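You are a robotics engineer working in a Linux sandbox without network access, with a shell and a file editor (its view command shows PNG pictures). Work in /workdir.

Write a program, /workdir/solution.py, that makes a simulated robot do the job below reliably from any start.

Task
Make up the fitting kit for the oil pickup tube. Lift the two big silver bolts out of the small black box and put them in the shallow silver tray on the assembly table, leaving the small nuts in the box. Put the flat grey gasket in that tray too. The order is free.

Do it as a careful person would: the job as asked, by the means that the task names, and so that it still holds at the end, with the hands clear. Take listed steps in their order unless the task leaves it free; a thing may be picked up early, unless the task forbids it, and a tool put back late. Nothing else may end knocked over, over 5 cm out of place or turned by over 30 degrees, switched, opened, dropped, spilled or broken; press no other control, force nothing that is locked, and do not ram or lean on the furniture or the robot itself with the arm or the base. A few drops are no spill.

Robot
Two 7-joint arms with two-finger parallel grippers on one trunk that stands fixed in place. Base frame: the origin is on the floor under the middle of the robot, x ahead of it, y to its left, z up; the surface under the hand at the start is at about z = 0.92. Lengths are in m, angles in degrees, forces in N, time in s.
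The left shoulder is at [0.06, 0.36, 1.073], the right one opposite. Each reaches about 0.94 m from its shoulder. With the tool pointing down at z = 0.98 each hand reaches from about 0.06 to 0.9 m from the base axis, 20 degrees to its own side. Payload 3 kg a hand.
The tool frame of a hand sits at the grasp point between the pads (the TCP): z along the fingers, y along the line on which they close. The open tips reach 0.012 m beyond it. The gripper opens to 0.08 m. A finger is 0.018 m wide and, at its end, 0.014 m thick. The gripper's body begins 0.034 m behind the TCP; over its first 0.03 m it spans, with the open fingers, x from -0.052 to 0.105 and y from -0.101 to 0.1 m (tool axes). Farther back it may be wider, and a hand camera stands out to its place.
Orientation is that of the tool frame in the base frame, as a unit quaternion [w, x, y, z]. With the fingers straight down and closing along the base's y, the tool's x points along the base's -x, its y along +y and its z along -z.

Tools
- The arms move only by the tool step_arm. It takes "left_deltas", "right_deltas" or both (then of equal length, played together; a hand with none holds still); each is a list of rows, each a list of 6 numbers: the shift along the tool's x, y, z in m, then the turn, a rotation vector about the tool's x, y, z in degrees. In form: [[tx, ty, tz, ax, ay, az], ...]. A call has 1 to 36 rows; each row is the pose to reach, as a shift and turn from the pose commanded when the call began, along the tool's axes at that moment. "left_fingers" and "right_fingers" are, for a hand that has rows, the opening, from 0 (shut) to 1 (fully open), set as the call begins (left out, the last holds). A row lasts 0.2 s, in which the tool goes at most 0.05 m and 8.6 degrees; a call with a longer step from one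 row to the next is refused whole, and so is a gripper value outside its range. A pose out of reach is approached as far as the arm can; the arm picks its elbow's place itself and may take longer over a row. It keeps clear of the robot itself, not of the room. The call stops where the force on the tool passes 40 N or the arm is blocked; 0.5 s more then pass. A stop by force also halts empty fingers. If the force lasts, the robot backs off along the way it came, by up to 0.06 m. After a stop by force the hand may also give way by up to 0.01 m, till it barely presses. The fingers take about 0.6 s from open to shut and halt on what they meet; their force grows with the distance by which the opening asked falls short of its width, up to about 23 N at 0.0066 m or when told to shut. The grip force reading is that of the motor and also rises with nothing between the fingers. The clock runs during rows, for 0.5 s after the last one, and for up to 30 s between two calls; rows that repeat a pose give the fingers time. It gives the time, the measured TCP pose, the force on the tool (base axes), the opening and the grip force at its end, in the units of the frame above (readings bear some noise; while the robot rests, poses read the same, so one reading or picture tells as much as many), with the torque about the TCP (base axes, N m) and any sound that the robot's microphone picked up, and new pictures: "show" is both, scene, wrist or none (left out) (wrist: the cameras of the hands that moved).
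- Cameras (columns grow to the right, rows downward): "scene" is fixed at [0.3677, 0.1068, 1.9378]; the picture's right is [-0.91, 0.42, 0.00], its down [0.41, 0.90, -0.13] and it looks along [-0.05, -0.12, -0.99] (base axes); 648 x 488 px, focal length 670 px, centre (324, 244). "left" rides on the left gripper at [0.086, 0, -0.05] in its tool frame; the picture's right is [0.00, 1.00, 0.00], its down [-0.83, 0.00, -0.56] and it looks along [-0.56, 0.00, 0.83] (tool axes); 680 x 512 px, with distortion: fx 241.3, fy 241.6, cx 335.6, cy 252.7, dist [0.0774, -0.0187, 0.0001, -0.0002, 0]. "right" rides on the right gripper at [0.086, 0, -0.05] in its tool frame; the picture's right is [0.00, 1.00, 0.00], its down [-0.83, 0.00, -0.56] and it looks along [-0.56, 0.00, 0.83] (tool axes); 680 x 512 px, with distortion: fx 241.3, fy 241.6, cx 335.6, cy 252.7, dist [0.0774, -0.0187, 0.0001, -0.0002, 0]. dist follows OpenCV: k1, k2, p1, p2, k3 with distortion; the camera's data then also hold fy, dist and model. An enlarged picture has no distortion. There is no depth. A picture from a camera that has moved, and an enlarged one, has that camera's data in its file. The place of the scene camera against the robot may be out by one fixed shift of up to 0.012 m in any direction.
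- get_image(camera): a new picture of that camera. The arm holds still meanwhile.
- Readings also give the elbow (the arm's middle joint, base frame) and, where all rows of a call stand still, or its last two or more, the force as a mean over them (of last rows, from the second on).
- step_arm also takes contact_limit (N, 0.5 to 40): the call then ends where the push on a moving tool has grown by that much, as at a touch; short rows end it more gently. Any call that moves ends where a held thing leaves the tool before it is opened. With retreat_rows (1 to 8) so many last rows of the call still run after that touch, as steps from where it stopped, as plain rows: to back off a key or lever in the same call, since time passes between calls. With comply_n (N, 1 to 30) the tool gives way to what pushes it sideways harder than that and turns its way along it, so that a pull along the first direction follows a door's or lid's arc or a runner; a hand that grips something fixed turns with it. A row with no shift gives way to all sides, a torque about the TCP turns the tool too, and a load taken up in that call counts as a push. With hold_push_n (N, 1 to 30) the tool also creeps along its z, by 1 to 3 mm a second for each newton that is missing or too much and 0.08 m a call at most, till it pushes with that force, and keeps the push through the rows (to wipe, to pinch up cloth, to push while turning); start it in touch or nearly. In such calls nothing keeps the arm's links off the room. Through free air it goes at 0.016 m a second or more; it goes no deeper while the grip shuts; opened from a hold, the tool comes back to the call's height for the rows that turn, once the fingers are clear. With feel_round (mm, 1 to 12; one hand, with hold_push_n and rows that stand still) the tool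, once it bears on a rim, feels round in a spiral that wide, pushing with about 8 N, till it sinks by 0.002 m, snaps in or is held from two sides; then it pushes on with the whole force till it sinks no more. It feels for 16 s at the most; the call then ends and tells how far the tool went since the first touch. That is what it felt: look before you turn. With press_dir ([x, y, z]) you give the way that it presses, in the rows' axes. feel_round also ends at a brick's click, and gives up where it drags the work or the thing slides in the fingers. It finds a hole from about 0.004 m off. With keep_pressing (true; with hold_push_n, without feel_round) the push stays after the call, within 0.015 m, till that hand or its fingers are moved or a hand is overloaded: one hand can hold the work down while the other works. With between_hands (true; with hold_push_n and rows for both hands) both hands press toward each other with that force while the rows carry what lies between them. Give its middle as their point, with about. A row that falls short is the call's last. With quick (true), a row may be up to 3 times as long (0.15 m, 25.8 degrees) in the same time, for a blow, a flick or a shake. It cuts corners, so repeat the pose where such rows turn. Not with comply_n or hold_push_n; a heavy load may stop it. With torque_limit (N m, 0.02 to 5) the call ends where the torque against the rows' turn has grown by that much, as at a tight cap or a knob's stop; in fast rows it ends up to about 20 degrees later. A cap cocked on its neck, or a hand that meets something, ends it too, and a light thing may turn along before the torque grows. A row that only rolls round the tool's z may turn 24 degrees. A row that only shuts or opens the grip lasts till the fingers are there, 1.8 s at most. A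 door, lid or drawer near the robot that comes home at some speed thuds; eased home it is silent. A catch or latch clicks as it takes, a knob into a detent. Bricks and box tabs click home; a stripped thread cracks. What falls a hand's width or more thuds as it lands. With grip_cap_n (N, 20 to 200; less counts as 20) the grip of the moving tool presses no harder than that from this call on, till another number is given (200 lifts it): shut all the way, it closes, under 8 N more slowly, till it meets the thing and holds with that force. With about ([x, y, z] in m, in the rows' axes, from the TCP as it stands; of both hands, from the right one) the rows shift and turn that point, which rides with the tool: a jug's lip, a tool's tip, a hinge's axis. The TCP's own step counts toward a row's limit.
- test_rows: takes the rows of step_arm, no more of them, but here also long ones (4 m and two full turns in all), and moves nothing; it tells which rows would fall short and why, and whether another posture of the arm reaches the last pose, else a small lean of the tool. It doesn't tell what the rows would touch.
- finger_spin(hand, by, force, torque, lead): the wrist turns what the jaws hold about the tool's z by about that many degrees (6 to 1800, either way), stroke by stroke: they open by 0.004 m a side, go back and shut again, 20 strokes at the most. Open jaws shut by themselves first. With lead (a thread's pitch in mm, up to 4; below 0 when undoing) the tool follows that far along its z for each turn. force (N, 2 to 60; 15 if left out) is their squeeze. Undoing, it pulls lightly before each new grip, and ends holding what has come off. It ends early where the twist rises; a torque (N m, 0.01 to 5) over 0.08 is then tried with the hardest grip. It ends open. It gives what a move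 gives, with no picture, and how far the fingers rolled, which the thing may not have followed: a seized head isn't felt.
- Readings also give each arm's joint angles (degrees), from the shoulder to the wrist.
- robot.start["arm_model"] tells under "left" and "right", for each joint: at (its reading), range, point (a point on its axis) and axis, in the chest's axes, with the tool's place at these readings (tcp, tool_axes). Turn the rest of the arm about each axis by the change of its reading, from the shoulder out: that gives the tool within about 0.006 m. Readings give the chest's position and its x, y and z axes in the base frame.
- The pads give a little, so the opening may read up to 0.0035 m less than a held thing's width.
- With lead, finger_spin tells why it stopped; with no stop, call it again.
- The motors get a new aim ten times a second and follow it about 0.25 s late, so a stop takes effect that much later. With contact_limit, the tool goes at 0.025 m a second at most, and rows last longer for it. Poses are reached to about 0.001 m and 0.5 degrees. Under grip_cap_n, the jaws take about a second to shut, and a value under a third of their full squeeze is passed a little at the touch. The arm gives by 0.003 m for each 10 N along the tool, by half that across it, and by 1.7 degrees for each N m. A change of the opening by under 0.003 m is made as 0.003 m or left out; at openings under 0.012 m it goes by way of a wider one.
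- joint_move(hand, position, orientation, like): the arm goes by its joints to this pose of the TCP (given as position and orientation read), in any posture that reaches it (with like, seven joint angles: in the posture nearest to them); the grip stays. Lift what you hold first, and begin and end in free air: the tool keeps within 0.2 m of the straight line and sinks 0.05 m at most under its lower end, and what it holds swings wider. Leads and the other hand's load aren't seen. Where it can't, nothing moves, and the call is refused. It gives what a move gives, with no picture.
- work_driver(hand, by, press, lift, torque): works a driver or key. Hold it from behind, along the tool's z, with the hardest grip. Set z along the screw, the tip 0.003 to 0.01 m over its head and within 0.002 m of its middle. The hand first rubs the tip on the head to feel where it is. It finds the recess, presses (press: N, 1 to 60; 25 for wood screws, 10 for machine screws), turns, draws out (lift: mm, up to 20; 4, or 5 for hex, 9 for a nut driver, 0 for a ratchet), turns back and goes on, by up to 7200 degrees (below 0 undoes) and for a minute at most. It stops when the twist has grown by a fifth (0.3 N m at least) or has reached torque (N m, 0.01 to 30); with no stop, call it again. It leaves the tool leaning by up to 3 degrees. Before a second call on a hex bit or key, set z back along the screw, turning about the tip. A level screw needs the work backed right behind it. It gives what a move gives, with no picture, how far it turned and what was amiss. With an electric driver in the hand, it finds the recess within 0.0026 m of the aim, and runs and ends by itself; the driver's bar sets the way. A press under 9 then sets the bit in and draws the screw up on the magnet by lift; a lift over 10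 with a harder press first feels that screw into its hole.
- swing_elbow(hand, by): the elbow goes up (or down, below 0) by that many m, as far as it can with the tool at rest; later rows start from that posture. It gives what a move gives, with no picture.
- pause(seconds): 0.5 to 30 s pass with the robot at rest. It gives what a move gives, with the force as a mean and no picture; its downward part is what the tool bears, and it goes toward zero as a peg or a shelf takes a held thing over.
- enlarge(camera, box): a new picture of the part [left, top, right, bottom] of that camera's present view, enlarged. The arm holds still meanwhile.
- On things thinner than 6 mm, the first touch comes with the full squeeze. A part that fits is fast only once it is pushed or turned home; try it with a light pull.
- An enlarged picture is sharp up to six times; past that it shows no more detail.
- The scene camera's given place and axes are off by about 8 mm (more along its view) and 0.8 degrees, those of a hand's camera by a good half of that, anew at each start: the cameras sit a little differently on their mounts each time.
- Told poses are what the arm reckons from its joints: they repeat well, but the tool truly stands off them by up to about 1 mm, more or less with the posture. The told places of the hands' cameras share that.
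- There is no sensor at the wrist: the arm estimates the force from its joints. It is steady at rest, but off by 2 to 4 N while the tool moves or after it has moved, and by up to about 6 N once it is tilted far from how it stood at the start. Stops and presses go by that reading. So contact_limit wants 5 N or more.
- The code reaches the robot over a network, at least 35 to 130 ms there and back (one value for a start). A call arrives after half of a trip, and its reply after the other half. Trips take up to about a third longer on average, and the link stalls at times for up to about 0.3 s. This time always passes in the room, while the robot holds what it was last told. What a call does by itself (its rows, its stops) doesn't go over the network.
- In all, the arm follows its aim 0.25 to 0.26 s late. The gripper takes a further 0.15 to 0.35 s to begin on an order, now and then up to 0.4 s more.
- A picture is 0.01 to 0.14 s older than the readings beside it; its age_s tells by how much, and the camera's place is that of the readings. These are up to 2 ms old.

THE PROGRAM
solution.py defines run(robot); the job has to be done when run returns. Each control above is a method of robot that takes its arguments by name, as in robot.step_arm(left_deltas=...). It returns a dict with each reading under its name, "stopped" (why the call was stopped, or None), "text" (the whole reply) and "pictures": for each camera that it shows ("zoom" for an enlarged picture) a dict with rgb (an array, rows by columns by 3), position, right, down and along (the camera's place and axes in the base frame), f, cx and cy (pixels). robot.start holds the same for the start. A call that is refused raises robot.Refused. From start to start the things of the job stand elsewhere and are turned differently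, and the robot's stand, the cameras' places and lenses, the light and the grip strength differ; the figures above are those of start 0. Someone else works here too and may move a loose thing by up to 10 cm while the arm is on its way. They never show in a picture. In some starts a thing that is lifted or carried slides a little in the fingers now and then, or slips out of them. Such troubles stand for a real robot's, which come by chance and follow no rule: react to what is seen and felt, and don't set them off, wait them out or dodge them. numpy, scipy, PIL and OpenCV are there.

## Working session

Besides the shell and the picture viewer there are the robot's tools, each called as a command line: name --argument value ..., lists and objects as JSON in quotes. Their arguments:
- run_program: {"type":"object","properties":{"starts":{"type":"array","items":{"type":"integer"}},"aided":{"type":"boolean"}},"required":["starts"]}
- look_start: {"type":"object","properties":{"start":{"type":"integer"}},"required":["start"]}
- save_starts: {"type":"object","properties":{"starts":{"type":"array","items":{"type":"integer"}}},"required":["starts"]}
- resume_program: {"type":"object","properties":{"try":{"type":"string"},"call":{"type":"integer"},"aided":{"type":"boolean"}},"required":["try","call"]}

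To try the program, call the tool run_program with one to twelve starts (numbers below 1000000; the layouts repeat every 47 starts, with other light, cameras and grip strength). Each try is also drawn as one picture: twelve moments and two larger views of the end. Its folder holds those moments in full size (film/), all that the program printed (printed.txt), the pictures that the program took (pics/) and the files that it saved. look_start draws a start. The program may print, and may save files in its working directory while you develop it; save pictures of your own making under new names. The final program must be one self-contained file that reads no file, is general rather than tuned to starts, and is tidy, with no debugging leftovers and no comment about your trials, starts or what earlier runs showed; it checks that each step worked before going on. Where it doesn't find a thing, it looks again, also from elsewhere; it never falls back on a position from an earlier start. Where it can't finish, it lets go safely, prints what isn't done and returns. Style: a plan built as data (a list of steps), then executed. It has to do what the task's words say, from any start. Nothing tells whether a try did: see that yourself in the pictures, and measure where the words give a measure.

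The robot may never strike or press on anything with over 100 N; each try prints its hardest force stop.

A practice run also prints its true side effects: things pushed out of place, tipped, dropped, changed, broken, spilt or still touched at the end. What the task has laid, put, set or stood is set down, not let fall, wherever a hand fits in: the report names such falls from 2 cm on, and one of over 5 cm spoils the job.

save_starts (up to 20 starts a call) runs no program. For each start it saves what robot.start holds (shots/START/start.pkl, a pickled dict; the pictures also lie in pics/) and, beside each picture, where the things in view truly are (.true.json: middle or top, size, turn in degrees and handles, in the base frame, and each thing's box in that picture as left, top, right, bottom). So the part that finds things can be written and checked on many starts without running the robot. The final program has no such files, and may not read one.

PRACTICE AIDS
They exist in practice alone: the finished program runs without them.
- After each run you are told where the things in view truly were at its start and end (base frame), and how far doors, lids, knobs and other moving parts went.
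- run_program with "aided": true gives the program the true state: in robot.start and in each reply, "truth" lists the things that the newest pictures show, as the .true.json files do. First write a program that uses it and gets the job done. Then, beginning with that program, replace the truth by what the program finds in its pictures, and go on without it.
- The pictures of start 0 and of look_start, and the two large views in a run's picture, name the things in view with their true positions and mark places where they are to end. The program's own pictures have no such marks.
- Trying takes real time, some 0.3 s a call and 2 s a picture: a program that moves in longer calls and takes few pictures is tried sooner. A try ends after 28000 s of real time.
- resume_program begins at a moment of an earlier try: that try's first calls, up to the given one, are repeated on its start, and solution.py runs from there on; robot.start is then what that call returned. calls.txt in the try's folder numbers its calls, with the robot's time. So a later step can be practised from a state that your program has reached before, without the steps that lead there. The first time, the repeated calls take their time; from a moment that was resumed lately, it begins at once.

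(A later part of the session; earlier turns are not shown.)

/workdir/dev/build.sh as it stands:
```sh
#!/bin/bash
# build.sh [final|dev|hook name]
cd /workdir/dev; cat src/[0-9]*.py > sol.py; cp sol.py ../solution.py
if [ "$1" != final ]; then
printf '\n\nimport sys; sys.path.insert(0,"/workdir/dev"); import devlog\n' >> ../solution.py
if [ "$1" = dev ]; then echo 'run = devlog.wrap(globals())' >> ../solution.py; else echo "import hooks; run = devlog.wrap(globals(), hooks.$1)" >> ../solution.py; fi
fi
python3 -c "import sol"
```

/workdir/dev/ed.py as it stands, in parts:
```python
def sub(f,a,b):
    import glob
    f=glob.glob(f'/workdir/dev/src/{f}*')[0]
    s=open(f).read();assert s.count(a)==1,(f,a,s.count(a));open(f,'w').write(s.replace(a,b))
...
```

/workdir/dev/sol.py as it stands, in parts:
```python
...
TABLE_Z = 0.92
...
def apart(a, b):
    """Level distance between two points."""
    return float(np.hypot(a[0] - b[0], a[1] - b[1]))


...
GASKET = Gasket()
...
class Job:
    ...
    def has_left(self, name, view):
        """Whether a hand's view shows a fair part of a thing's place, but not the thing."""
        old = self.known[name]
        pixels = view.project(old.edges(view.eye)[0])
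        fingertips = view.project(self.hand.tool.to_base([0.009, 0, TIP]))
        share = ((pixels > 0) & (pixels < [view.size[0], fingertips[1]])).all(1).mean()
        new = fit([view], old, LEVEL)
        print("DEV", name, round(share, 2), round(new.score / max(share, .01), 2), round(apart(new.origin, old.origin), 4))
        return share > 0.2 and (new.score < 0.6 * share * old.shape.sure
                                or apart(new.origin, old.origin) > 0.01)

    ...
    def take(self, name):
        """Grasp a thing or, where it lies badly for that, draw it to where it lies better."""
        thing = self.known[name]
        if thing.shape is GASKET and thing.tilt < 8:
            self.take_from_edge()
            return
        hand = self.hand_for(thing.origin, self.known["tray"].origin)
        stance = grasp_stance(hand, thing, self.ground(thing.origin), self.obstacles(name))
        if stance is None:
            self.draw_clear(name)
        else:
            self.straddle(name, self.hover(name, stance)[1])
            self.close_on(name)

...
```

```bash
cd /workdir/dev; cat src/10_shapes.py src/20_vision.py
```

```text
"""Make up the oil pickup tube's fitting kit: the gasket and two bolts go into the tray.

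Things are found by fitting edge models of them to the pictures. A hand's camera is first
calibrated on that hand's own fingers. Lengths are in m, angles in degrees.
"""
import itertools
from dataclasses import dataclass, replace

import cv2
import numpy as np
from scipy import fft, ndimage, sparse
from scipy.sparse.csgraph import dijkstra
from scipy.spatial import cKDTree
from scipy.spatial.transform import Rotation

TABLE_Z = 0.92
WALL = 0.004                  # walls and floors of the box and the tray
FLOOR_Z = TABLE_Z + WALL


# ---------------------------------------------------------------- geometry

def turn(axis, degrees):
    return Rotation.from_euler(axis, degrees, degrees=True).as_matrix()


def heading(degrees):
    return np.array([np.cos(np.radians(degrees)), np.sin(np.radians(degrees)), 0.0])


def bearing(vector):
    return float(np.degrees(np.arctan2(vector[1], vector[0])))


def at_height(point, z):
    return np.array([point[0], point[1], z, *point[3:]])


def nearest_turn(yaw, like, period):
    """The yaw, changed by whole periods so that it comes nearest to another."""
    return yaw + period * np.round((like - yaw) / period)


def apart(a, b):
    """Level distance between two points."""
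    return float(np.hypot(a[0] - b[0], a[1] - b[1]))


def trace(corners, spacing, closed=True):
    """Edge samples along a polyline, as rows of [point, unit tangent]."""
    corners = np.asarray(corners, float)
    if closed:
        corners = np.vstack([corners, corners[:1]])
    run = np.r_[0, np.cumsum(np.linalg.norm(np.diff(corners, axis=0), axis=1))]
    marks = np.linspace(0, run[-1], max(2, int(run[-1] / spacing) + 1))
    points = np.stack([np.interp(marks, run, column) for column in corners.T], 1)
    steps = np.diff(points, axis=0)
    return np.hstack([points[:-1] + steps / 2, steps / np.linalg.norm(steps, axis=1)[:, None]])


def ring(radius, z, x=0.0, sides=24):
    angles = np.linspace(0, 2 * np.pi, sides, endpoint=False)
    return np.stack([x + radius * np.cos(angles), radius * np.sin(angles), np.full(sides, z)], 1)


def mirrored(quarter, z):
    """The anticlockwise outline that has this first quadrant and two axes of symmetry."""
    q = np.asarray(quarter, float)
    flat = np.vstack([q, (q * [-1, 1])[::-1], -q, (q * [1, -1])[::-1]])
    return np.c_[flat, np.full(len(flat), z)]


# ---------------------------------------------------------------- shapes

class Shape:
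    """A kind of thing that can be matched to pictures.

    edges(eye) gives the edges that are seen from eye and bulk() points that a hand must keep off,
    all in the shape's own frame. grain is the scale at which the shape is searched for, period the
    turn after which it looks the same, and sure the score from which a match is believed. rests
    lists the (height, tilt) at which it lies on level ground, and leans some (tilt, spin) at which
    it may lie against something. It is grasped across one of its holds, by closing to its pinch.
    """
    leans = ()

    def grade(self, score, thing, view):
        """The worth of a match in one view, given how well its edges agree."""
        return score


class Bin(Shape):
    """An open rectangular container with a rounded rim; the origin is under its middle."""
    grain, period, sure = 0.002, 180, 0.3
    rests = [(0.0, 0)]

    def __init__(self, name, length, width, height):
        self.name, self.height = name, height
        self.outer = np.array([length, width]) / 2
        self.inner = self.outer - WALL
        self.radius = float(np.hypot(*self.outer))
        self.rim = trace(mirrored([self.outer - WALL / 2], height - WALL / 2), 0.003)
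        self.inside = self._walls(self.inner, WALL)
        self.outside = self._walls(self.outer - 0.0005, 0.0005)

    def _walls(self, half, z):
        foot = mirrored([half], z)
        posts = [trace([c, at_height(c, self.height - WALL)], 0.003, closed=False) for c in foot]
        return np.vstack([trace(foot, 0.003), *posts])

    def shows(self, points, eye):
        """Which of these points inside the bin are seen through its opening."""
        share = (self.height - points[:, 2:]) / (eye[2] - points[:, 2:])
        crossing = points[:, :2] + share * (eye[:2] - points[:, :2])
        return (np.abs(crossing) < self.inner).all(1)

    def edges(self, eye):
        across = np.cross(self.rim[:, :3] - eye, self.rim[:, 3:])
        across *= WALL / 2 / np.linalg.norm(across, axis=1)[:, None]
        rim = [self.rim + np.c_[side * across, np.zeros_like(across)] for side in (-1, 0, 1)]
        flat = self.outside[:, :2]
        facing = (np.abs(flat) > self.outer - 0.001) & (np.sign(flat) * eye[:2] > self.outer)
        return np.vstack([*rim, self.inside[self.shows(self.inside[:, :3], eye)],
                          self.outside[facing.any(1)]])

    def bulk(self):
        return np.vstack([trace(mirrored([half], self.height), 0.004)[:, :3]
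                          for half in (self.outer, self.inner)])


class Gasket(Shape):
    """The flat two-hole gasket; the origin is the middle of its underside, x its long axis."""
    name, grain, period, sure = "gasket", 0.0014, 180, 0.4
    rests = [(0.0, 0)]
    leans = [(10, 0), (45, 90), *itertools.product((20, 34), (0, 45, -45))]
    radius, width, thickness = 0.0465, 0.038, 0.0015
    holds = [(-0.01, 0, 0), (0, 0, 0), (0.01, 0, 0)]
    pinch = 0.033             # fingers that shut all the way could squirt the tapered plate out
    discs = [(0, 0.019), (0.018, 0.019), (-0.018, 0.019), (0.035, 0.012), (-0.035, 0.012)]  # cover it

    def __init__(self):
        outline = [(46.5, 0.5), (46.2, 3.2), (44.5, 6.3), (42.6, 8.5), (39.3, 10.7), (31, 15.1),
                   (26.5, 17), (21, 18.4), (16, 19)]
        window = [(24, 6.5), (23.2, 9.6), (21, 11.8), (18, 12.5)]
        top = self.thickness
        holes = [mirrored(np.array(window) / 1000, top), ring(0.0048, top, 0.036),
                 ring(0.0048, top, -0.036)]
        self.top = np.vstack([trace(mirrored(np.array(outline) / 1000, top), 0.002),
                              *(trace(hole[::-1], 0.002) for hole in holes)])

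    def edges(self, eye):
        edges = self.top.copy()
        sight = eye - edges[:, :3]
        edges[sight[:, 0] * edges[:, 4] > sight[:, 1] * edges[:, 3], 2] = 0.0
        return edges

    def grade(self, score, thing, view):
        """Seen edge on, the gasket would match any straight line."""
        eye = thing.to_own(view.eye)
        return score * min(1.0, 2 * abs(eye[2]) / np.linalg.norm(eye))

    def bulk(self):
        return self.top[:, :3]


class Bolt(Shape):
    """A flange bolt; the origin is on its axis near the middle, z runs from head to tip."""
    name, grain, period, sure = "bolt", 0.0008, 1, 0.34
    radius, shank, flange, head = 0.024, 0.006, 0.0117, 0.0088
    head_z, flange_z, tip_z = -0.024, -0.0135, 0.0215
    width, pinch, holds = 2 * shank, 0.0, [(0, 0, 0), (0, 0, 0.006)]
    rests = [(-head_z, 0), (0.0095, 99)]
    leans = [(30, 0), (60, 0), (85, 0), (120, 0)]

    def edges(self, eye):
        toward = heading(bearing(eye))
        side = np.cross([0, 0, 1], toward)
        spans = [(self.shank, self.flange_z, self.tip_z - 0.001)]
        slope = np.hypot(*eye[:2]) / max(eye[2] - self.flange_z, 1e-6)
        if slope > 2:
            spans.append((self.head, self.head_z, self.flange_z - 0.003))
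        flanks = [trace([at_height(s * r * side, low), at_height(s * r * side, high)],
                        0.0012 / np.clip(slope, 0.05, 1), closed=False)
                  for r, low, high in spans for s in (-1, 1)]
        flange = trace(ring(self.flange, self.flange_z), 0.0012)
        behind = ((np.abs(flange[:, :3] @ side) < self.shank) & (flange[:, :3] @ toward < 0)
                  & (slope > 0.16))
        return np.vstack([*flanks, flange[~behind],
                          trace(ring(self.shank - 0.0006, self.tip_z), 0.0012)])

    def grade(self, score, thing, view):
        """Seen closely from the side, the shank has to show the regular ridges of its thread."""
        if thing.tilt < 45 or view.pixel_size(thing.origin) > 0.0005:
            return score
        front = self.shank * heading(bearing(thing.to_own(view.eye)))
        line = np.linspace(at_height(front, -0.006), at_height(front, 0.018), 97)     # twelve turns
        power = np.abs(fft.rfft(np.diff(view.shade(thing.to_base(line))) * np.hanning(96))) ** 2
        return score + 0.4 * power[11:15].sum() / (power[:24].sum() + 0.15) - 0.1

    def bulk(self):
        shank = [ring(self.shank, z, sides=12) for z in np.linspace(self.flange_z, self.tip_z, 9)]
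        return np.vstack([ring(self.head, self.head_z), ring(self.flange, self.flange_z), *shank])


class TableEdge(Shape):
    """A stretch of the table's edge; x runs along it and y onto the table."""
    name, sure = "table edge", 0.3

    def __init__(self, radius):
        self.radius = radius

    def edges(self, eye):
        return trace([(-self.radius, 0, 0), (self.radius, 0, 0)], self.radius / 40, closed=False)


class Fingers(Shape):
    """The edges of the two fingertips that a hand's camera sees, in the tool frame."""
    radius, sure = 0.05, 0.48

    def __init__(self, opening):
        lines = [[(9, 9.3, 9), (9, 9.3, -5.8)], [(9, 8.3, -5.8), (-9, 8.3, -5.8)]] * 2 + [
            [(9, 0, 9.4), (9, 14.2, 9.4), (9, 14.2, -5.8)], [(9, 15.6, -5.8), (9, 25.5, -21)],
            [(-9, 0, -5.8), (-9, 8.3, -5.8), (-10, 18, -21.7)], [(9, 0, -5.8), (9, 8.3, -5.8)]]
        self.seen = np.vstack([
            trace((np.array(line) / 1000 + [0, opening / 2, 0]) * [1, s, 1], 0.001, closed=False)
            for line in lines for s in (-1, 1)])

    def edges(self, eye):
        return self.seen


BOX = Bin("box", 0.13, 0.12, 0.055)
TRAY = Bin("tray", 0.16, 0.11, 0.03)
GASKET = Gasket()
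BOLT = Bolt()


@dataclass
class Thing:
    """A shape at a pose in the base frame; score tells how well the pictures bear that out."""
    shape: object
    origin: np.ndarray
    axes: np.ndarray
    score: float = 0.0

    @property
    def yaw(self):
        return bearing(self.axes[:, 0])

    @property
    def tilt(self):
        return float(np.degrees(np.arccos(np.clip(self.axes[2, 2], -1, 1))))

    @property
    def sure(self):
        return self.score > self.shape.sure

    @property
    def plain(self):
        """Whether it is so clearly seen that no better match need be looked for."""
        return self.score > 1.15 * self.shape.sure

    def carried(self, old, new):
        """This thing after the frame that it rides on has gone from old to new."""
        return replace(self, origin=new.to_base(old.to_own(self.origin)),
                       axes=new.axes @ old.axes.T @ self.axes)

    def holds(self, points, slack=0.0):
        """Whether these points all lie within the walls of this bin."""
        return bool((np.abs(self.to_own(points)[..., :2]) < self.shape.inner + slack).all())

    def to_base(self, points):
        return np.asarray(points) @ self.axes.T + self.origin

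    def to_own(self, points):
        return (np.asarray(points) - self.origin) @ self.axes

    def edges(self, eye):
        edges = self.shape.edges(self.to_own(eye))
        return self.to_base(edges[:, :3]), edges[:, 3:] @ self.axes.T

    def bulk(self):
        return self.to_base(self.shape.bulk())


BASE = Thing(None, np.zeros(3), np.eye(3))


# ---------------------------------------------------------------- vision

def edge_field(image, blur):
    """Edge strength (0 to 1) and doubled edge direction of every pixel, as a complex number."""
    smooth = cv2.GaussianBlur(image, (0, 0), blur)
    slope = (cv2.Scharr(smooth, -1, 0, 1) - 1j * cv2.Scharr(smooth, -1, 1, 0)) * (blur / 32)
    doubled = (slope * slope).mean(2)
    strength = np.sqrt(np.abs(doubled)).astype(np.float32) + 1e-6
    size = 2 * int(np.ceil(2 * blur)) + 1
    nearby = cv2.dilate(strength, np.ones((size, size), np.uint8))
    return (doubled / strength / (nearby + 0.01)).astype(np.complex64)


class View:
    """A picture together with its camera; mount is the camera's true pose in its told frame."""

    def __init__(self, picture, mount=BASE):
        axes = np.stack([picture[k] for k in ("right", "down", "along")], 1)
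        self.eye, self.axes = picture["position"] + axes @ mount.origin, axes @ mount.axes
        self.focal = np.array([picture["f"], picture.get("fy", picture["f"])])
        self.centre = np.array([picture["cx"], picture["cy"]])
        self.k1, self.k2 = picture.get("dist", (0, 0))[:2]
        self.image = np.log(np.asarray(picture["rgb"], np.float32) + 25)
        self.size = np.array(self.image.shape[1::-1])
        self._fields = {}

    def project(self, points):
        local = (points - self.eye) @ self.axes
        flat = local[..., :2] / np.maximum(local[..., 2:], 1e-3)
        r2 = np.minimum((flat * flat).sum(-1, keepdims=True), 3.0)
        return flat * (1 + self.k1 * r2 + self.k2 * r2 * r2) * self.focal + self.centre

    def pixel_size(self, point):
        return max((point - self.eye) @ self.axes[:, 2], 0.03) / self.focal[0]

    def shade(self, points):
        return ndimage.map_coordinates(self.image[..., 1], self.project(points).T[::-1], order=1)

    def field(self, blur):
        level = int(np.clip(round(2 * np.log2(blur)), 0, 8))
        if level not in self._fields:
            self._fields[level] = edge_field(self.image, 2 ** (level / 2))
        return self._fields[level]

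    def agreement(self, points, tangents, blur):
        """For each edge sample, from -1 to 1, how well the picture shows that edge there."""
        pixels = self.project(points)
        along = (self.project(points + 0.0005 * tangents) - pixels) @ [1, 1j]
        seen = ndimage.map_coordinates(self.field(blur), [pixels[..., 1], pixels[..., 0]], order=1)
        return (seen * np.exp(-2j * np.angle(along))).real

    def plan(self, corner, cells, grain, z):
        """The picture laid out flat on a grid at height z, and which cells it covers."""
        x, y = (corner[i] + (np.arange(2 * cells[i]) - 0.5) * grain / 2 for i in (0, 1))
        grid = np.stack([*np.meshgrid(x, y), np.full((len(y), len(x)), z)], -1)
        pixels = self.project(grid).astype(np.float32)
        blur = max(0.3, 0.25 * grain / self.pixel_size(grid.mean((0, 1))))
        flat = cv2.remap(cv2.GaussianBlur(self.image, (0, 0), blur), pixels, None,
                         cv2.INTER_LINEAR, borderMode=cv2.BORDER_REPLICATE)
        covered = ((pixels >= 0) & (pixels < self.size)).all(-1)[::2, ::2]
        return cv2.resize(flat, covered.shape[::-1], interpolation=cv2.INTER_AREA), covered

    def plan_field(self, corner, cells, grain, z):
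        flat, covered = self.plan(corner, cells, grain, z)
        return edge_field(flat, 0.9) * covered


# Which of x, y, z and the turns about them a fit may change.
LEVEL, SHIFT, SIDEWAYS, FREE = (0, 1, 5), (0, 1, 2), (1, 5), (0, 1, 2, 3, 4, 5)
FINE = [0.0015, 0.0008, 0.0004, 0.0002]


def fit(views, thing, freedoms, scales=None, span=1):
    """Move a thing, coarse to fine, to where its edges agree best with the pictures."""
    for scale in scales or thing.shape.grain / np.array([1, 2, 4]):
        moves = np.zeros(((2 * span + 1) ** len(freedoms), 6))
        moves[:, freedoms] = list(itertools.product(range(-span, span + 1), repeat=len(freedoms)))
        shifts = moves[:, :3] * scale
        turns = Rotation.from_rotvec(moves[:, 3:] * scale / thing.shape.radius).as_matrix()
        for _ in range(8):
            scores = []
            for view in views:
                points, tangents = thing.edges(view.eye)
                moved = (points - thing.origin) @ turns.transpose(0, 2, 1)
                blur = max(scale, 0.0004) / view.pixel_size(thing.origin)
                scores.append(view.agreement(moved + (thing.origin + shifts)[:, None],
                                             tangents @ turns.transpose(0, 2, 1), blur).mean(1))
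            best = int(np.argmax(sum(scores) - 1e-4 * np.abs(moves).sum(1)))
            thing = replace(thing, origin=thing.origin + shifts[best], axes=turns[best] @ thing.axes)
            if not moves[best].any():
                break
        span = 1
    grades = [thing.shape.grade(score[best], thing, view) for score, view in zip(scores, views)]
    return replace(thing, score=float(np.mean(grades)))


def scan(views, sample, centre, reach, count):
    """The likeliest poses of a sample thing, slid and turned on the level, round a centre."""
    grain, radius = sample.shape.grain, sample.shape.radius
    reach = np.broadcast_to(reach, 2)
    cells = [fft.next_fast_len(int(2 * (r + radius) / grain)) for r in reach]
    corner = centre[:2] - np.array(cells) / 2 * grain
    points, tangents = sample.edges(sample.origin + [0, 0, 1])
    level = np.abs(tangents[:, 2]) < 0.7
    heights = np.round(points[level, 2] / 0.004) * 0.004
    spots = (points[level] - sample.origin) @ [1, 1j, 0] / grain
    ways = np.exp(2j * np.angle(tangents[level] @ [1, 1j, 0]))
    layers = [(heights == z, fft.fft2(sum(
        view.plan_field(corner, cells, grain, points[level, 2][heights == z].mean())
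        for view in views))) for z in np.unique(heights)]
    best = np.full(cells[::-1], -np.inf)
    best_yaw = np.zeros_like(best)
    period = sample.shape.period if sample.tilt < 1 else 360
    for yaw in np.arange(0, period, np.degrees(3 * grain / radius)):
        spin = np.exp(1j * np.radians(yaw))
        spectrum = 0
        for chosen, layer in layers:
            kernel = np.zeros(best.shape, np.complex64)
            cell = np.round(spots[chosen] * spin)
            np.add.at(kernel, (cell.imag.astype(int), cell.real.astype(int)),
                      ways[chosen] * spin ** 2)
            spectrum = spectrum + layer * fft.fft2(kernel).conj()
        match = fft.ifft2(spectrum).real
        best_yaw[match > best] = yaw
        best = np.maximum(best, match)
    rows, columns = np.nonzero(best == ndimage.maximum_filter(best, 9))
    places = corner + np.c_[columns, rows] * grain
    order = [i for i in np.argsort(-best[rows, columns])
             if (np.abs(places[i] - centre[:2]) <= reach).all()]
    guesses = [replace(sample, origin=at_height(places[i], sample.origin[2]),
                       axes=turn("z", best_yaw[rows[i], columns[i]]) @ sample.axes)
               for i in order[:count]]
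    found = [fit(views, guess, LEVEL) for guess in guesses]
    return sorted(found, key=lambda thing: -thing.score)


def table_edge(views, point, tray):
    """The long straight edge to the right of a point that all views put at the table's height."""
    lines = []
    for gap in np.arange(0.04, 0.6, 0.08):
        guess = Thing(TableEdge(0.2), at_height(point - [0.04, gap, 0], TABLE_Z), np.eye(3))
        line = fit(views, guess, SIDEWAYS, FINE, span=28)
        points, tangents = line.edges(point)
        bare = (np.abs(tray.to_own(points)[:, :2]) > TRAY.outer + 0.01).any(1)
        line.score = min(view.agreement(points[bare], tangents[bare], 1.4).mean() for view in views)
        lines.append(line)
    return max(lines, key=lambda line: line.score)


def marks(views, centre, reach):
    """Points of the table round a centre where every view shows sharp detail: something is there."""
    grain = 0.002
    corner, cells = centre[:2] - reach, [int(2 * reach / grain)] * 2
    busy = True
    for view in views:
        flat, covered = view.plan(corner, cells, grain, TABLE_Z + 0.01)
        detail = cv2.GaussianBlur(flat, (0, 0), 0.8) - cv2.GaussianBlur(flat, (0, 0), 2.0)
        sharp = (np.abs(detail.mean(2)) > 0.06) & covered
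        busy = busy & ndimage.binary_dilation(sharp, iterations=2)
    rows, columns = np.nonzero(ndimage.binary_opening(busy, iterations=2)[::4, ::4])
    return np.c_[corner + np.c_[columns, rows] * 4 * grain, np.full(len(rows), TABLE_Z)]


def camera_mount(view, fingers):
    """A hand camera's true pose in its told frame, from where its view shows the fingers."""
    told = fingers.carried(Thing(None, view.eye, view.axes), BASE)
    view.eye, view.axes = BASE.origin, BASE.axes
    rough = [fit([view], replace(told, axes=turn("z", roll) @ told.axes), SHIFT, FINE[:1], span=9)
             for roll in (-1, 0, 1)]
    seen = max((fit([view], guess, (*SHIFT, 5), FINE[1:]) for guess in rough),
               key=lambda thing: thing.score)
    return replace(BASE.carried(seen, told), score=seen.score)
```

```bash
cd /workdir/dev; cat src/30_hand.py src/35_stance.py
```

```text
# ---------------------------------------------------------------- hands
# The fingers always point down, so a hand's pose is an array of x, y, z and yaw.

TIP = 0.0122                  # how far the fingertips reach beyond the TCP
PALM = 0.034                  # how far behind the TCP the gripper's body begins
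FULL_OPENING = 0.08
TRAVEL_Z = TABLE_Z + 0.11     # an empty hand clears the work from here up
TOUCH_N = 7
SQUEEZE_N = 20


class Setback(Exception):
    """Something didn't go as intended; the step may be tried again."""


def pointing_down(yaw):
    return np.stack([-heading(yaw), heading(yaw + 90), [0, 0, -1]], 1)


def along(poses, pace):
    """The steps of a way through these poses, none of them longer than pace."""
    legs = []
    for a, b in zip(poses, poses[1:]):
        steps = int(max(np.linalg.norm(b[:3] - a[:3]) / pace, abs(b[3] - a[3]) / 7)) + 1
        legs.append(np.linspace(a, b, steps + 1)[1:])
    return np.vstack(legs)


def clearance(points, pose, opening):
    """The least gap between these points and a hand that has come straight down to a pose."""
    x, y, z = ((points - pose[:3]) @ pointing_down(pose[3])).T
    y = np.abs(y)
    thickness = np.interp(TIP - z, [0, 0.036], [0.0145, 0.0265])
    parts = [(np.abs(x) - 0.01, np.maximum(opening / 2 - y, y - opening / 2 - thickness), z - TIP),
             (np.abs(x) - 0.033, y - 0.102, z + PALM),
             (np.maximum(x - 0.106, -x - 0.053), y - 0.035, z + PALM)]
    gaps = np.array(parts)
    gaps = np.linalg.norm(np.maximum(gaps, 0), axis=1) + np.minimum(gaps.max(1), 0)
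    return float(gaps.min(initial=1.0))


class Hand:
    """One arm and the camera that it carries."""

    def __init__(self, robot, side):
        self.robot, self.side, self.reading = robot, side, robot.start
        self.sign = 1 if side == "left" else -1
        self.shoulder = np.add(robot.start["chest position"],
                               robot.start["arm_model"][side]["point"][0])
        self.first_view, self.first_tool = View(robot.start["pictures"][side]), self.tool
        self.mount = BASE
        self.load = None          # the held thing, in the tool frame

    def read(self, name):
        return self.reading[f"{self.side}_{name}"]

    @property
    def tool(self):
        axes = Rotation.from_quat(np.roll(self.read("orientation"), -1)).as_matrix()
        return Thing(None, np.array(self.read("position")), axes)

    @property
    def pose(self):
        """The present pose; its yaw counts on past half a turn, as the wrist has made it."""
        tool = self.tool
        rough = bearing(tool.origin - self.shoulder) + self.sign * self.read("joint angles")[6]
        return np.r_[tool.origin, nearest_turn(tool.yaw + 180, rough, 360)]

    @property
    def gripping(self):
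        return self.read("finger_force") > 3 and self.read("grip_width") > 0.005

    # ---- reach

    def spare_reach(self, point):
        """How much farther the arm could stretch or fold, whichever is less, at this point."""
        out = apart(point, self.shoulder)
        wrist = np.hypot(out - 0.088, point[2] + 0.207 - self.shoulder[2])
        return min(0.708 - float(wrist), out - 0.25)

    def within_reach(self, pose):
        """The pose, drawn toward the middle of the arm's range as far as the arm needs."""
        middle = np.r_[self.shoulder[:2] + 0.5 * heading(-30 * self.sign)[:2], pose[2:]]
        return next((p for p in np.linspace(pose, middle, 80)
                     if self.spare_reach(p) > 0.005 and p[0] > 0.25), middle)

    def yaw_range(self, point):
        return bearing(point[:3] - self.shoulder) + np.sort(self.sign * np.array([-195, 105]))

    def yaws(self, point, like, every):
        """The turns that the wrist can make at a point, so many degrees apart from a given one."""
        low, high = self.yaw_range(point)
        return np.arange(low + (like - low) % every, high, every)

    def reaches(self, point):
        return self.spare_reach(at_height(point, TRAVEL_Z)) > -0.005

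    def can_work_at(self, pose):
        low, high = self.yaw_range(pose)
        return low <= pose[3] <= high and self.reaches(pose)

    # ---- moves

    def _step(self, rows, **options):
        self.reading = self.robot.step_arm(**{f"{self.side}_deltas": rows}, **options)

    def _glide(self, poses, pace, **options):
        """Head through poses in straight lines; returns why the arm stopped on the way, if it did."""
        way = along([self.pose, *poses], pace)
        for first in range(0, len(way), 24):
            part, tool = way[first:first + 24], self.tool
            turns = Rotation.from_matrix([tool.axes.T @ pointing_down(yaw) for yaw in part[:, 3]])
            self._step(np.c_[tool.to_own(part[:, :3]), turns.as_rotvec(degrees=True)].tolist(),
                       **options)
            stopped = self.reading["stopped"]
            self._check_load()
            if stopped:
                return stopped
        return None

    def _check_load(self):
        if self.load is not None and not self.gripping:
            self.grip(self.load.shape.pinch)
            if not self.gripping:
                name, self.load = self.load.shape.name, None
                raise Setback(f"the {name} slipped out of the fingers")

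    def move(self, *poses, pace=0.04):
        for way in (poses, poses[-1:]):
            stopped = self._glide(way, pace)
            if stopped:
                raise Setback(f"the {self.side} hand stopped: {stopped}")
            miss = self.pose - poses[-1]
            if np.linalg.norm(miss[:3]) < 0.004 and abs(miss[3]) < 3:
                return
        self.reading = self.robot.swing_elbow(hand=self.side, by=0.2)
        raise Setback(f"the {self.side} hand falls short of {np.round(poses[-1], 3)}")

    def rise(self):
        if self.pose[2] < TRAVEL_Z - 0.01:
            self._glide([at_height(self.pose, TRAVEL_Z)], 0.015)
        if self.pose[2] < TRAVEL_Z - 0.025:
            raise Setback(f"the {self.side} hand doesn't come up")

    def travel(self, pose):
        self.rise()
        self.move(self.within_reach(pose))

    def park(self):
        pose = np.r_[self.shoulder[:2] + [0.32, 0.14 * self.sign], TABLE_Z + 0.3, 0]
        if apart(self.pose, pose) > 0.01:
            self.travel(pose)

    def feel(self, *poses, pace=0.005):
        """Go gently through poses, but no farther than to a touch."""
        self._glide(poses, pace, contact_limit=TOUCH_N)

    def touch_down(self, pose):
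        """Feel for the surface that is expected at a pose; returns how much higher it is."""
        self.feel(*(at_height(pose, pose[2] + gap) for gap in np.linspace(0.006, -0.006, 9)))
        return self.pose[2] - pose[2]

    def drag(self, poses, give):
        """From a touch, bear down so that the arm gives by that much, and go on at that level."""
        self._glide([at_height(self.pose, self.pose[2] - give)], 0.002)
        self.move(*(at_height(pose, self.pose[2]) for pose in poses), pace=0.007)

    def grip(self, opening):
        self._step([[0] * 6] * 6, grip_cap_n=SQUEEZE_N,
                   **{f"{self.side}_fingers": min(1.0, opening / FULL_OPENING)})

    # ---- camera

    def look(self, centre, radius):
        """An enlarged view of a level disc."""
        rim = self.first_tool.to_base(self.tool.to_own(centre + ring(radius, 0.0)))
        pixels, size = self.first_view.project(rim), self.first_view.size
        low = np.clip(pixels.min(0), 0, size - 40)
        high = np.clip(pixels.max(0), low + 40, size)
        reply = self.robot.enlarge(camera=self.side, box=[int(v) for v in (*low, *high)])
        return View(reply["pictures"]["zoom"], self.mount)

    def calibrate(self):
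        """Find the camera's true place on the hand; against a poor background, turn and try again."""
        if self.read("grip_width") < FULL_OPENING - 0.005:
            self.grip(FULL_OPENING)
        self.mount, mounts = BASE, []
        for _ in range(3):
            fingers = replace(self.tool, shape=Fingers(self.read("grip_width")))
            mounts.append(camera_mount(self.look(fingers.origin, 0.065), fingers))
            if mounts[-1].score > Fingers.sure:
                break
            self.move(self.pose - [0, 0, 0, 30 * self.sign])
        self.mount = max(mounts, key=lambda mount: mount.score)


# ---------------------------------------------------------------- choosing where a hand goes

PERCH = 0.003     # how far inside the bevel of the table's edge the gasket's middle is left
BRINK = 0.02      # how far outside it the fingers then come down
RUN_IN = 0.03     # this far from its perch, the gasket and the edge are looked at again


@dataclass
class Stance:
    """A hand, its opening and the poses that it is to take; the higher the merit, the better."""
    hand: Hand
    opening: float
    poses: list
    merit: float

    @property
    def pose(self):
        return self.poses[0]


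def best_of(stances, purpose):
    if not stances:
        raise Setback(f"there is no way for a hand to {purpose}")
    return max(stances, key=lambda stance: stance.merit)


def footprint(load, pose):
    """Where points given in the tool frame are on the level when the hand is at a pose."""
    return (pose[:3] + load @ pointing_down(pose[3]).T)[:, :2]


def cheapest_way(cost, first, tolls):
    """The cells of the cheapest way through a grid that wraps round; tolls price its last cell."""
    cells = np.arange(cost.size).reshape(cost.shape)
    steps = [step for step in itertools.product((-1, 0, 1), repeat=3) if any(step)]
    ends = np.stack([np.roll(cells, step, (0, 1, 2)).ravel() for step in steps], 1)
    prices = cost.ravel()[ends] * np.linalg.norm(steps, axis=1)
    links = sparse.csr_matrix((prices.ravel(), ends.ravel(), np.arange(cost.size + 1) * len(steps)))
    totals, before = dijkstra(links, indices=cells[first], return_predecessors=True)
    totals += tolls.ravel()
    if np.isinf(totals.min()):
        raise Setback("there is no free way to the table's edge")
    way = [int(np.argmin(totals))]
    while before[way[-1]] >= 0:
        way.append(before[way[-1]])
    return np.unravel_index(way[::-1], cost.shape)


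def slide_route(gasket, edge, solid, clutter, least_x, toll):
    """Poses that take the gasket round what is in its way, till it juts squarely over the edge."""
    cell, side = 0.007, 50
    start = edge.to_own(gasket.origin)
    below = max(0, int((start[1] - PERCH) / cell))
    x, y, yaw = np.meshgrid(start[0] + cell * np.arange(-side, side),
                            start[1] + cell * np.arange(-below, side // 2),
                            gasket.yaw + np.arange(0, 180, 15), indexing="ij")
    places = edge.to_base(np.stack([x, y, 0 * x], -1))
    lengthwise = np.stack([np.cos(np.radians(yaw)), np.sin(np.radians(yaw))], -1)

    def gaps(points):
        tree = cKDTree(points[:, :2])
        return np.min([tree.query(places[..., :2] + offset * lengthwise, distance_upper_bound=0.05)[0]
                       - radius for offset, radius in GASKET.discs], 0)

    def lack(gap):
        return np.maximum(1 - gap / 0.025, 0) ** 2

    first, room = (side, below, 0), gaps(solid)
    cost = 1 + 40 * lack(room) + 20 * lack(gaps(clutter)) + 3 * lack(y)
    cost[(room < min(0.004, room[first] - 0.002)) | (places[..., 0] < least_x - cell)] = np.inf
    cost[-1] = cost[:, -1] = np.inf
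    square = round((edge.yaw + 90 - gasket.yaw) / 15) % 12
    perches = edge.to_base([[along_edge, PERCH, 0] for along_edge in x[:, 0, 0]])
    tolls = np.full(cost.shape, np.inf)
    tolls[:, 0, square] = [toll(perch) for perch in perches]
    way = cheapest_way(cost, first, tolls)
    poses = np.c_[places[way], np.degrees(np.unwrap(np.radians(2 * yaw[way]))) / 2]
    last = np.r_[perches[way[0][-1]], nearest_turn(edge.yaw + 90, poses[-1, 3], 180)]
    return np.vstack([poses[0], (poses[1:] + poses[:-1]) / 2, last])


def sliding_stance(hands, route, solid):
    """Fingertips on the gasket, set so that they can follow as much of a route as possible.

    They go on its middle or, where that is out of reach, a little nearer to the shoulder.
    """
    stances, opening = [], 0.028
    for rank, hand in enumerate(hands):
        inset = 0.0 if hand.reaches(route[0]) else 0.015
        toward = bearing(hand.shoulder - route[0, :3]) - route[0, 3]
        way = route + [[*inset * heading(toward + yaw), 0] for yaw in route[:, 3]]
        for yaw in hand.yaws(route[0], route[0, 3], 15):
            twist = yaw - route[0, 3]
            poses = list(itertools.takewhile(
                lambda pose: hand.can_work_at(pose) and clearance(solid, pose, opening) > 0.002,
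                way + [0, 0, GASKET.thickness + TIP, twist]))
            merit = (len(poses) / (1 + 200 * inset) - 0.5 * rank
                     + 0.3 * np.sin(np.radians(twist)) ** 2 - abs(yaw - hand.pose[3]) / 2000)
            if len(poses) > 1:
                stances.append(Stance(hand, opening, poses, merit))
    return best_of(stances, "slide the gasket")


def juts(gasket, edge):
    """Whether the gasket lies so far and so squarely over the edge that its widest part is free."""
    skew = abs(gasket.axes[:, 0] @ edge.axes[:, 0])
    return edge.to_own(gasket.origin)[1] + 0.04 * skew < PERCH + 0.006


def overhang_stance(hand, gasket, edge, solid):
    """Open fingers beside the table, on either side of the jutting end of the gasket."""
    outward = gasket.axes[:, 0] * -np.sign(gasket.axes[:, 0] @ edge.axes[:, 1])
    place = gasket.origin + (edge.to_own(gasket.origin)[1] + BRINK) * outward
    opening = GASKET.width + 0.012
    poses = [np.r_[place[:2], TABLE_Z + GASKET.thickness, yaw]
             for yaw in hand.yaws(place, gasket.yaw, 180)]
    return best_of([Stance(hand, opening, [pose], min(clearance(solid, pose, opening), 0.004)
                           + 0.001 * (heading(pose[3]) @ outward)) for pose in poses],
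                   "grasp the gasket")


def grasp_stance(hand, thing, ground, solid):
    """The grasp on a bolt or a leaning gasket that keeps the hand clearest; None if none is clear."""
    if thing.shape is BOLT and thing.tilt < 20:
        places, yaws = [thing.to_base([0, 0, BOLT.tip_z - 0.005])], hand.yaws(thing.origin, 0, 5)
    elif thing.shape is GASKET and abs(thing.axes[2, 1]) > 0.25:
        return None
    else:
        holds = thing.to_base(thing.shape.holds)
        levels = (ground + TIP + 0.0015, TABLE_Z + BOX.height - PALM + 0.001)
        places = [at_height(hold, max(level, hold[2] + 0.003))
                  for hold, level in itertools.product(holds, levels) if level - TIP < hold[2] - 0.002]
        yaws = hand.yaws(thing.origin, bearing(holds[-1] - holds[0]), 180)
    stances = []
    for place, yaw, play in itertools.product(places, yaws, (0.004, 0.005, 0.007)):
        pose, opening = np.r_[place, yaw], thing.shape.width + 2 * play
        room = min(clearance(solid, pose, opening), 0.008)
        strain = 1e-5 * abs(yaw - bearing(place - hand.shoulder)) + 0.1 * apart(place, thing.origin)
        if room > -0.001:
            stances.append(Stance(hand, opening, [pose], room + 0.8 * play - strain))
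    return max(stances, key=lambda stance: stance.merit, default=None)


def freeing_stance(hand, thing, solid):
    """Shut fingertips on a thing that leans on something or lies close to it, and their way off."""
    bulk, walls = thing.bulk(), cKDTree(solid[:, :2])
    if thing.shape is GASKET:
        spots = [thing.to_base([x, 0, GASKET.thickness]) for x in np.linspace(-0.036, 0.036, 7)]
        downhill = thing.axes[:, 2]
    else:
        spots, downhill = [thing.origin + [0, 0, BOLT.shank]], np.zeros(3)
    shifts = [length * heading(way) for length in (0.015, 0.03, 0.045) for way in range(0, 360, 30)]
    near = solid[np.linalg.norm(solid - thing.origin, axis=1) < 0.2]
    stances = []
    for spot, shift in itertools.product(spots, shifts):
        gaps = walls.query(thing.origin[:2] + np.linspace(0, shift[:2], 8))[0]
        if gaps.min() < gaps[0] - 0.001:
            continue
        gain = (min(gaps[-1], 0.06) + min(walls.query((bulk + shift)[:, :2])[0].min(), 0.02)
                + shift @ downhill - 0.3 * np.linalg.norm(shift) - spot[2])
        for yaw in hand.yaws(spot, thing.yaw, 30):
            poses = np.linspace([*spot, yaw], [*spot + shift, yaw], 3) + [0, 0, TIP, 0]
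            room = min(0.004, *(clearance(near, pose, 0.0) for pose in poses))
            if room > 0 and all(map(hand.can_work_at, poses)):
                stances.append(Stance(hand, 0.0, poses, gain + 3 * room - 1e-6 * abs(yaw)))
    return best_of(stances, f"draw the {thing.shape.name} clear")


def leaving_stance(hand, tray, solid, source):
    """A place in the tray for the load and the opening fingers, out of the way from the source."""
    load, tree = hand.load.bulk(), cKDTree(solid[:, :2])
    opening, now = hand.read("grip_width") + 0.008, hand.pose[3]
    z = FLOOR_Z + max(load[:, 2].max(), TIP)
    stances = []
    for yaw, u, v in itertools.product(hand.yaws(tray.origin, tray.yaw, 15),
                                       np.linspace(-0.05, 0.05, 11), np.linspace(-0.024, 0.024, 7)):
        place = tray.to_base([u, v, 0])
        pose = np.r_[(place - pointing_down(yaw) @ hand.load.origin)[:2], z, yaw]
        if hand.can_work_at(pose):
            room = min(clearance(solid, pose, opening), 0.008,
                       tree.query(footprint(load[::3], pose))[0].min() / 2)
            merit = room - 0.03 * np.hypot(u, v) + 0.02 * apart(place, source) - 1e-5 * abs(yaw - now)
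            if room > 0.001:
                stances.append(Stance(hand, opening, [pose], merit))
    return best_of(stances, "reach into the tray")
```

```bash
cd /workdir/dev; cat hooks.py; cat scen.json; echo; cat devlog.py; cat ed.py; cat mis.sh; cat sum.py; cat marg.py
```

```text
import numpy as np,types,pickle,glob
def ns(G): return types.SimpleNamespace(**G)
def truth_things(g,T):
    o={}
    for t in T:
        n=t['name']
        if n=='parts tray': 
            k='tray' if t['size'][0]>.15 else 'box'
            o[k]=g.Thing(g.SHAPES[k],g.at_height(t['centre'],.92),g.turn('z',t['yaw']),1.)
        if n=='flange gasket': o['gasket']=g.Thing(g.GASKET,g.at_height(t['centre'],.92),g.turn('z',t['yaw']),1.)
    return o
def which(robot):
    import json
    tab=json.load(open('/workdir/dev/starts.json'))
    return int(min(tab,key=lambda k:np.abs(np.subtract(tab[k],robot.start['right_position']+robot.start['left_position'])).sum()))
def shake(G,log):
    g=ns(G);J=g.Job
    def inhand(s,tag):
        T=s.robot.get_image(camera=s.hand.side)['truth']
        for t in T:
            if t['name']=='flange gasket': log('EXP',tag,'w',s.hand.read('grip_width'),s.hand.read('finger_force'),'own',np.round(s.hand.tool.to_own(t['centre'])*1000,1),'dyaw',round((t['yaw']-s.hand.pose[3]+90)%180-90),'tilt',t['tilt'],t['centre'])
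    def close_on(s,name):
        s.hand.grip(0.0335);inhand(s,'grip')
    J.close_on=close_on
    def test(s):
        s.known.update(truth_things(g,s.robot.start['truth']+s.robot.get_image(camera='scene')['truth']))
        s.known['tray']=g.replace(s.known['tray'],origin=np.minimum(s.known['tray'].origin,[1,.1,1]))
        s.take_gasket();h=s.hand;p=h.pose;w=h.read('grip_width');f=h.read('finger_force')
        h.move(p+[0,0,.05,0])
        for i in range(30):
            h.move(p+[-.02,.08+.1*(i%2),.05,40*(i%2)],pace=.025)
            if abs(h.read('grip_width')-w)>.00015 or abs(h.read('finger_force')-f)>1.5 or i%10==9: inhand(s,f'move {i} t {h.reading["time_s"]}');w=h.read('grip_width');f=h.read('finger_force')
            if not h.gripping:
                log('EXP lost',i,h.reading['time_s'],h.pose,h.reading['stopped']);h.move(h.pose+[0,0,.15,0]);inhand(s,'lost');return
    G['PLAN'][:]=[g.Step('c',lambda s:(s.hands[0].calibrate(),s.park_hands())),g.Step('t',test)]
    G['attempt'].__defaults__=(1,)

def mishap(G,log):
    import json
    g=ns(G);J=g.Job;leave=J.leave;hover=J.hover;S={}
    def setup(s):
        S.update(json.load(open('/workdir/dev/scen.json'))[str(which(s.robot))]);log('EXP',S)
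    def truth(s):
        import devlog
        log('EXP truth',devlog.brief(s.robot.get_image(camera=s.hand.side)['truth']))
    def myleave(s,name):
        q=S.get(name.split()[-1])
        if not q: return leave(s,name)
        m=q.pop(0);h=s.hand;log('EXP do',name,m)
        if m[0]=='ok': return leave(s,name)
        if m[0]=='fake':
            s.known['tray']=g.replace(s.known['tray'],origin=s.known['tray'].origin+[m[1],m[2],0]);return leave(s,name)
        ref=s.known[m[0]] if m[0] in('tray','box') else g.Thing(None,s.known['box'].origin,np.eye(3))
        if m[0]=='tray': ref=g.replace(ref,axes=g.turn('z',g.nearest_turn(ref.yaw,0,180)))
        p=ref.to_base([m[1],m[2],0]);ys=h.yaws(p,ref.yaw+m[3],180);yaw=max(ys,key=lambda y:min(0,h.spare_reach(g.at_height(p-g.pointing_down(y)@h.load.origin,1.03)))-1e-6*abs(y-h.pose[3]))
        pose=np.r_[(p-g.pointing_down(yaw)@h.load.origin)[:2],1.03,yaw]
        h.move(g.at_height(h.pose,1.03),pose)
        if name=='gasket': h.feel(g.at_height(pose,m[4] if len(m)>4 else .935))
        else:
            h._step([[0,0,0,0,-8*i,0] for i in range(1,7)])
            up=h.tool.axes.T@[0,0,m[4]-1.03];h._step([[*(up*i/4),0,0,0] for i in range(1,5)])
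        h.load=None;h.grip(h.read('grip_width')+(.008 if name=='gasket' else .018))
        if name!='gasket': h._step([[*(-up*i/4),0,0,0] for i in range(1,5)]);h._step([[0,0,0,0,8*i,0] for i in range(1,7)])
        h.rise();truth(s)
        if len(m)>5: h.move(h.pose+[m[5],m[6],0,0])
        raise g.Setback('DEV mishap')
    def myhover(s,name,st):
        q=S.get('hover')
        if q:
            m=q.pop(0);log('EXP hover',m)
            if m:
                d=np.array([m[1],m[2],0]);s.known[m[0]]=g.replace(s.known[m[0]],origin=s.known[m[0]].origin+d)
                if m[0]==name: st.poses=[p+np.r_[d,0] for p in st.poses]
        return hover(s,name,st)
    J.leave=myleave;J.hover=myhover
    def only(step):
        def act(s,*a):
            if step.title=='check the kit' and not S.get('check'): return
            if not a or a[0].split()[-1] in S: step.action(s,*a)
        return g.Step(step.title,act,step.arguments)
    G['PLAN'][:]=[g.Step('setup',setup)]+[only(x) for x in G['PLAN']]
    G['attempt'].__defaults__=(7,)
{"18":{"gasket":[["tray",0.0,0.045,0,0.965],["tray",0.0,0.066,0,0.965],["abs",0.0,-0.15,20,0.935]]},
 "25":{"gasket":[["tray",-0.05,0.035,45,0.965],["tray",0,0.097,0,0.935],["fake",-0.09,0.03]],"hover":[["tray",0.0,0.04]]},
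 "22":{"gasket":[["abs",0.25,0.03,70,0.96],["fake",0.03,-0.09]]},
 "26":{"gasket":[["abs",0.385,-0.165,10,0.935],["ok"]]}}

"""Development-only wrapper: logs calls, pictures and truth."""
import pickle,time,numpy as np,cv2,builtins
def brief(T):
    o=[]
    for t in T or []:
        n=t['name']
        if n=='flange gasket' or n=='parts tray' or (n=='flange bolt' and sorted(t['size'])[1]>0.02):
            n={'flange gasket':'G','flange bolt':'B'}.get(n) or ('T' if t['size'][0]>.15 else 'X')
            o.append(f"{n}{t['centre']}/{t['yaw']:.0f}/{t['tilt']}".replace(' ',''))
    return ' '.join(sorted(o))
def wrap(G,hook=None):
    run=G['run']
    def devrun(robot):
        f=open('log.txt','w');pics=[];ctx=['']
        def log(*a): print(*a,file=f,flush=True)
        G['print']=lambda *a:(log('PRINT',*a),a[0]=='DEV' or builtins.print(*a))
        class R:
            start=robot.start;Refused=robot.Refused;n=0
            def __getattr__(s,name):
                def call(**kw):
                    r=getattr(robot,name)(**kw);R.n+=1
                    if name=='step_arm':
                        h='left' if 'left_deltas' in kw else 'right'
                        log(R.n,r['time_s'],h[0],len(kw[h+'_deltas']),'c'*('contact_limit' in kw),r[h+'_position'],'j7',r[h+'_joint angles'][6],'F',r[h+'_ft_force'],'w',r[h+'_grip_width'],r[h+'_finger_force'],(r['stopped'] or '')[11:70],*[l for l in r['text'].split('\n') if 'sound' in l or 'heard' in l])
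                    for c,p in r.get('pictures',{}).items():
                        log(R.n,'PIC',len(pics),kw.get('camera'),brief(r.get('truth')))
                        pics.append(dict(n=R.n,camera=kw.get('camera'),truth=r.get('truth'),ctx=ctx[0]));p['id']=len(pics)-1
                    return r
                return call
        V=G['View'];init=V.__init__
        def vinit(s,p,e=G['BASE']):
            init(s,p,e);s.id=p.get('id')
            if s.id is not None:
                q=dict(p);q['rgb']=cv2.imencode('.png',p['rgb'])[1];pics[s.id].update(pic=q,err=(e.origin,e.axes))
        V.__init__=vinit
        def desc(t): return f"{np.round(t.origin,4).tolist()}/{(t.yaw if t.tilt<20 or t.shape is not G['BOLT'] else G['bearing'](t.axes[:,2])):.0f}/{np.degrees(np.arccos(min(1,t.axes[2,2]))):.0f}:{t.score:.2f}".replace(' ','')
        def pose(p): return '[%.4f,%.4f,%.4f]/%.0f'%tuple(p)
        def show(v):
            if isinstance(v,G['Thing']): return desc(v)
            if isinstance(v,V): return f'pic{v.id}'
            if isinstance(v,G['Stance']): return f'{v.hand.side[0]} {pose(v.pose)} {(len(v.poses),pose(v.poses[-1])) if len(v.poses)>1 else str()} open {v.opening:.3f} merit {v.merit:.4f}'
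            if isinstance(v,(list,tuple)): return '['+' '.join(show(x) for x in v[:4])+']'
            if isinstance(v,np.ndarray): return str(np.round(v,4)) if v.size<4 else (f'{len(v)} to {pose(v[-1])}' if v.ndim==2 and v.shape[1]==4 else '')
            if isinstance(v,G['Hand']): return v.side
            if isinstance(v,float): return f'{v:.3f}'
            return '' if isinstance(v,G['Job']) else str(v)
        def spy(owner,name):
            get=owner.get if isinstance(owner,dict) else lambda n:getattr(owner,n,None)
            fn=get(name)
            if fn is None: return
            def w(*a,**k):
                t=time.time();old=ctx[0];ctx[0]=name+' '+' '.join(x for x in a if isinstance(x,str))
                try: r=fn(*a,**k)
                finally: ctx[0]=old
                extra=desc(a[0].known[a[1]]) if name=='confirm' else ''
                log('   >',name,*[show(x) for x in (a if not name.endswith(('stance','route')) else a[:3 if 'over' in name else 1])],'=',show(r),extra,f'({time.time()-t:.1f}s)');return r
            owner.__setitem__(name,w) if isinstance(owner,dict) else setattr(owner,name,w)
        for n in ('candidates','confirm','grasp_stance','drop_stance','inspect','watch_load','nuts','free_place','nudge_stance','settle','rest_stance'): spy(G['Job'],n)
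        for n in ('camera_mount','sliding_stance','freeing_stance','table_edge','slide_route','overhang_stance','grasp_stance','leaving_stance','nudge_route'): spy(G,n)
        if hook: hook(G,log)
        try: run(R())
        finally: pickle.dump(pics,open('pics.pkl','wb'))
    return devrun
def sub(f,a,b):
    import glob
    f=glob.glob(f'/workdir/dev/src/{f}*')[0]
    s=open(f).read();assert s.count(a)==1,(f,a,s.count(a));open(f,'w').write(s.replace(a,b))
def between(f,a,b,new):
    import glob
    f=glob.glob(f'/workdir/dev/src/{f}*')[0]
    s=open(f).read();assert s.count(a)==1,(f,a,s.count(a));i=s.index(a);j=s.index(b,i+1);open(f,'w').write(s[:i]+new+s[j:])
python3 /workdir/dev/sum.py $1 'EXP (do|truth)|PRINT (put|Not|check)|inspect +(gas|fir|sec)|freeing|grasp_st|sliding|False' 220 | sed -E "s/ X\[[^ ]*//; s/inspect (.*) \[[ 0-9.e+-]*\] =/inspect \1/; s/\[(right left|left right)\] = //; s/ \([0-9.]*s\)//; s/ merit.*//; s/PRINT put the .* in the tray://; ${2:-s/B\[[^ ]* //g}"
import sys,glob,re
for d in sorted(glob.glob(f'/workdir/runs/{sys.argv[1]}_start*'),key=lambda d:int(d.split('start')[-1])):
    L=open(d+'/log.txt').read().split('\n')
    print('==',d.split('/')[-1])
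    for l in L:
        if re.search(sys.argv[2],l): print(re.sub(r'\s+',' ',l)[:int(sys.argv[3]) if len(sys.argv)>3 else 200])
import sys,glob,re,collections
for d in sorted(glob.glob(f'/workdir/runs/{sys.argv[1]}_start*'),key=lambda d:int(d.split('start')[-1])):
    M=collections.defaultdict(list)
    for l in open(d+'/log.txt'):
        m=re.match(r'\s+> (inspect|confirm|camera_mount|table_edge) +(?:first |second )?(bolt|gasket|tray|box)?.*? = (.*)',l)
        if m:
            s=re.findall(r':(-?\d\.\d\d)',m[3]);M[m[1][:1]+(m[2] or m[1][1:3])[:3]].append(float(s[0]) if s else 0)
    print(d.split('start')[-1],' '.join(f'{k} {min(v):.2f}' for k,v in sorted(M.items())))
```

```bash
cd /workdir/dev; python3 - <<'E'
from ed import *
sub('40','''        print("DEV", name, round(share, 2), round(new.score / max(share, .01), 2), round(apart(new.origin, old.origin), 4))
''','')
sub('40','''        if thing.shape is GASKET and thing.tilt < 8:
''','''        if thing.shape is GASKET and thing.tilt < 8 and thing.origin[2] < TABLE_Z + 0.012:
''')
E
cat > scen.json <<'E'
{"25":{"gasket":[["tray",-0.05,0.035,45,0.965],["tray",0,0.097,0,0.935],["fake",-0.09,0.03]]},
 "18":{"gasket":[["tray",0.0,-0.082,0,0.935],["tray",0.0,0.066,0,0.965]]}}
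E
./build.sh mishap; grep -n DEV src/*.py
```

```text
(no output)
```

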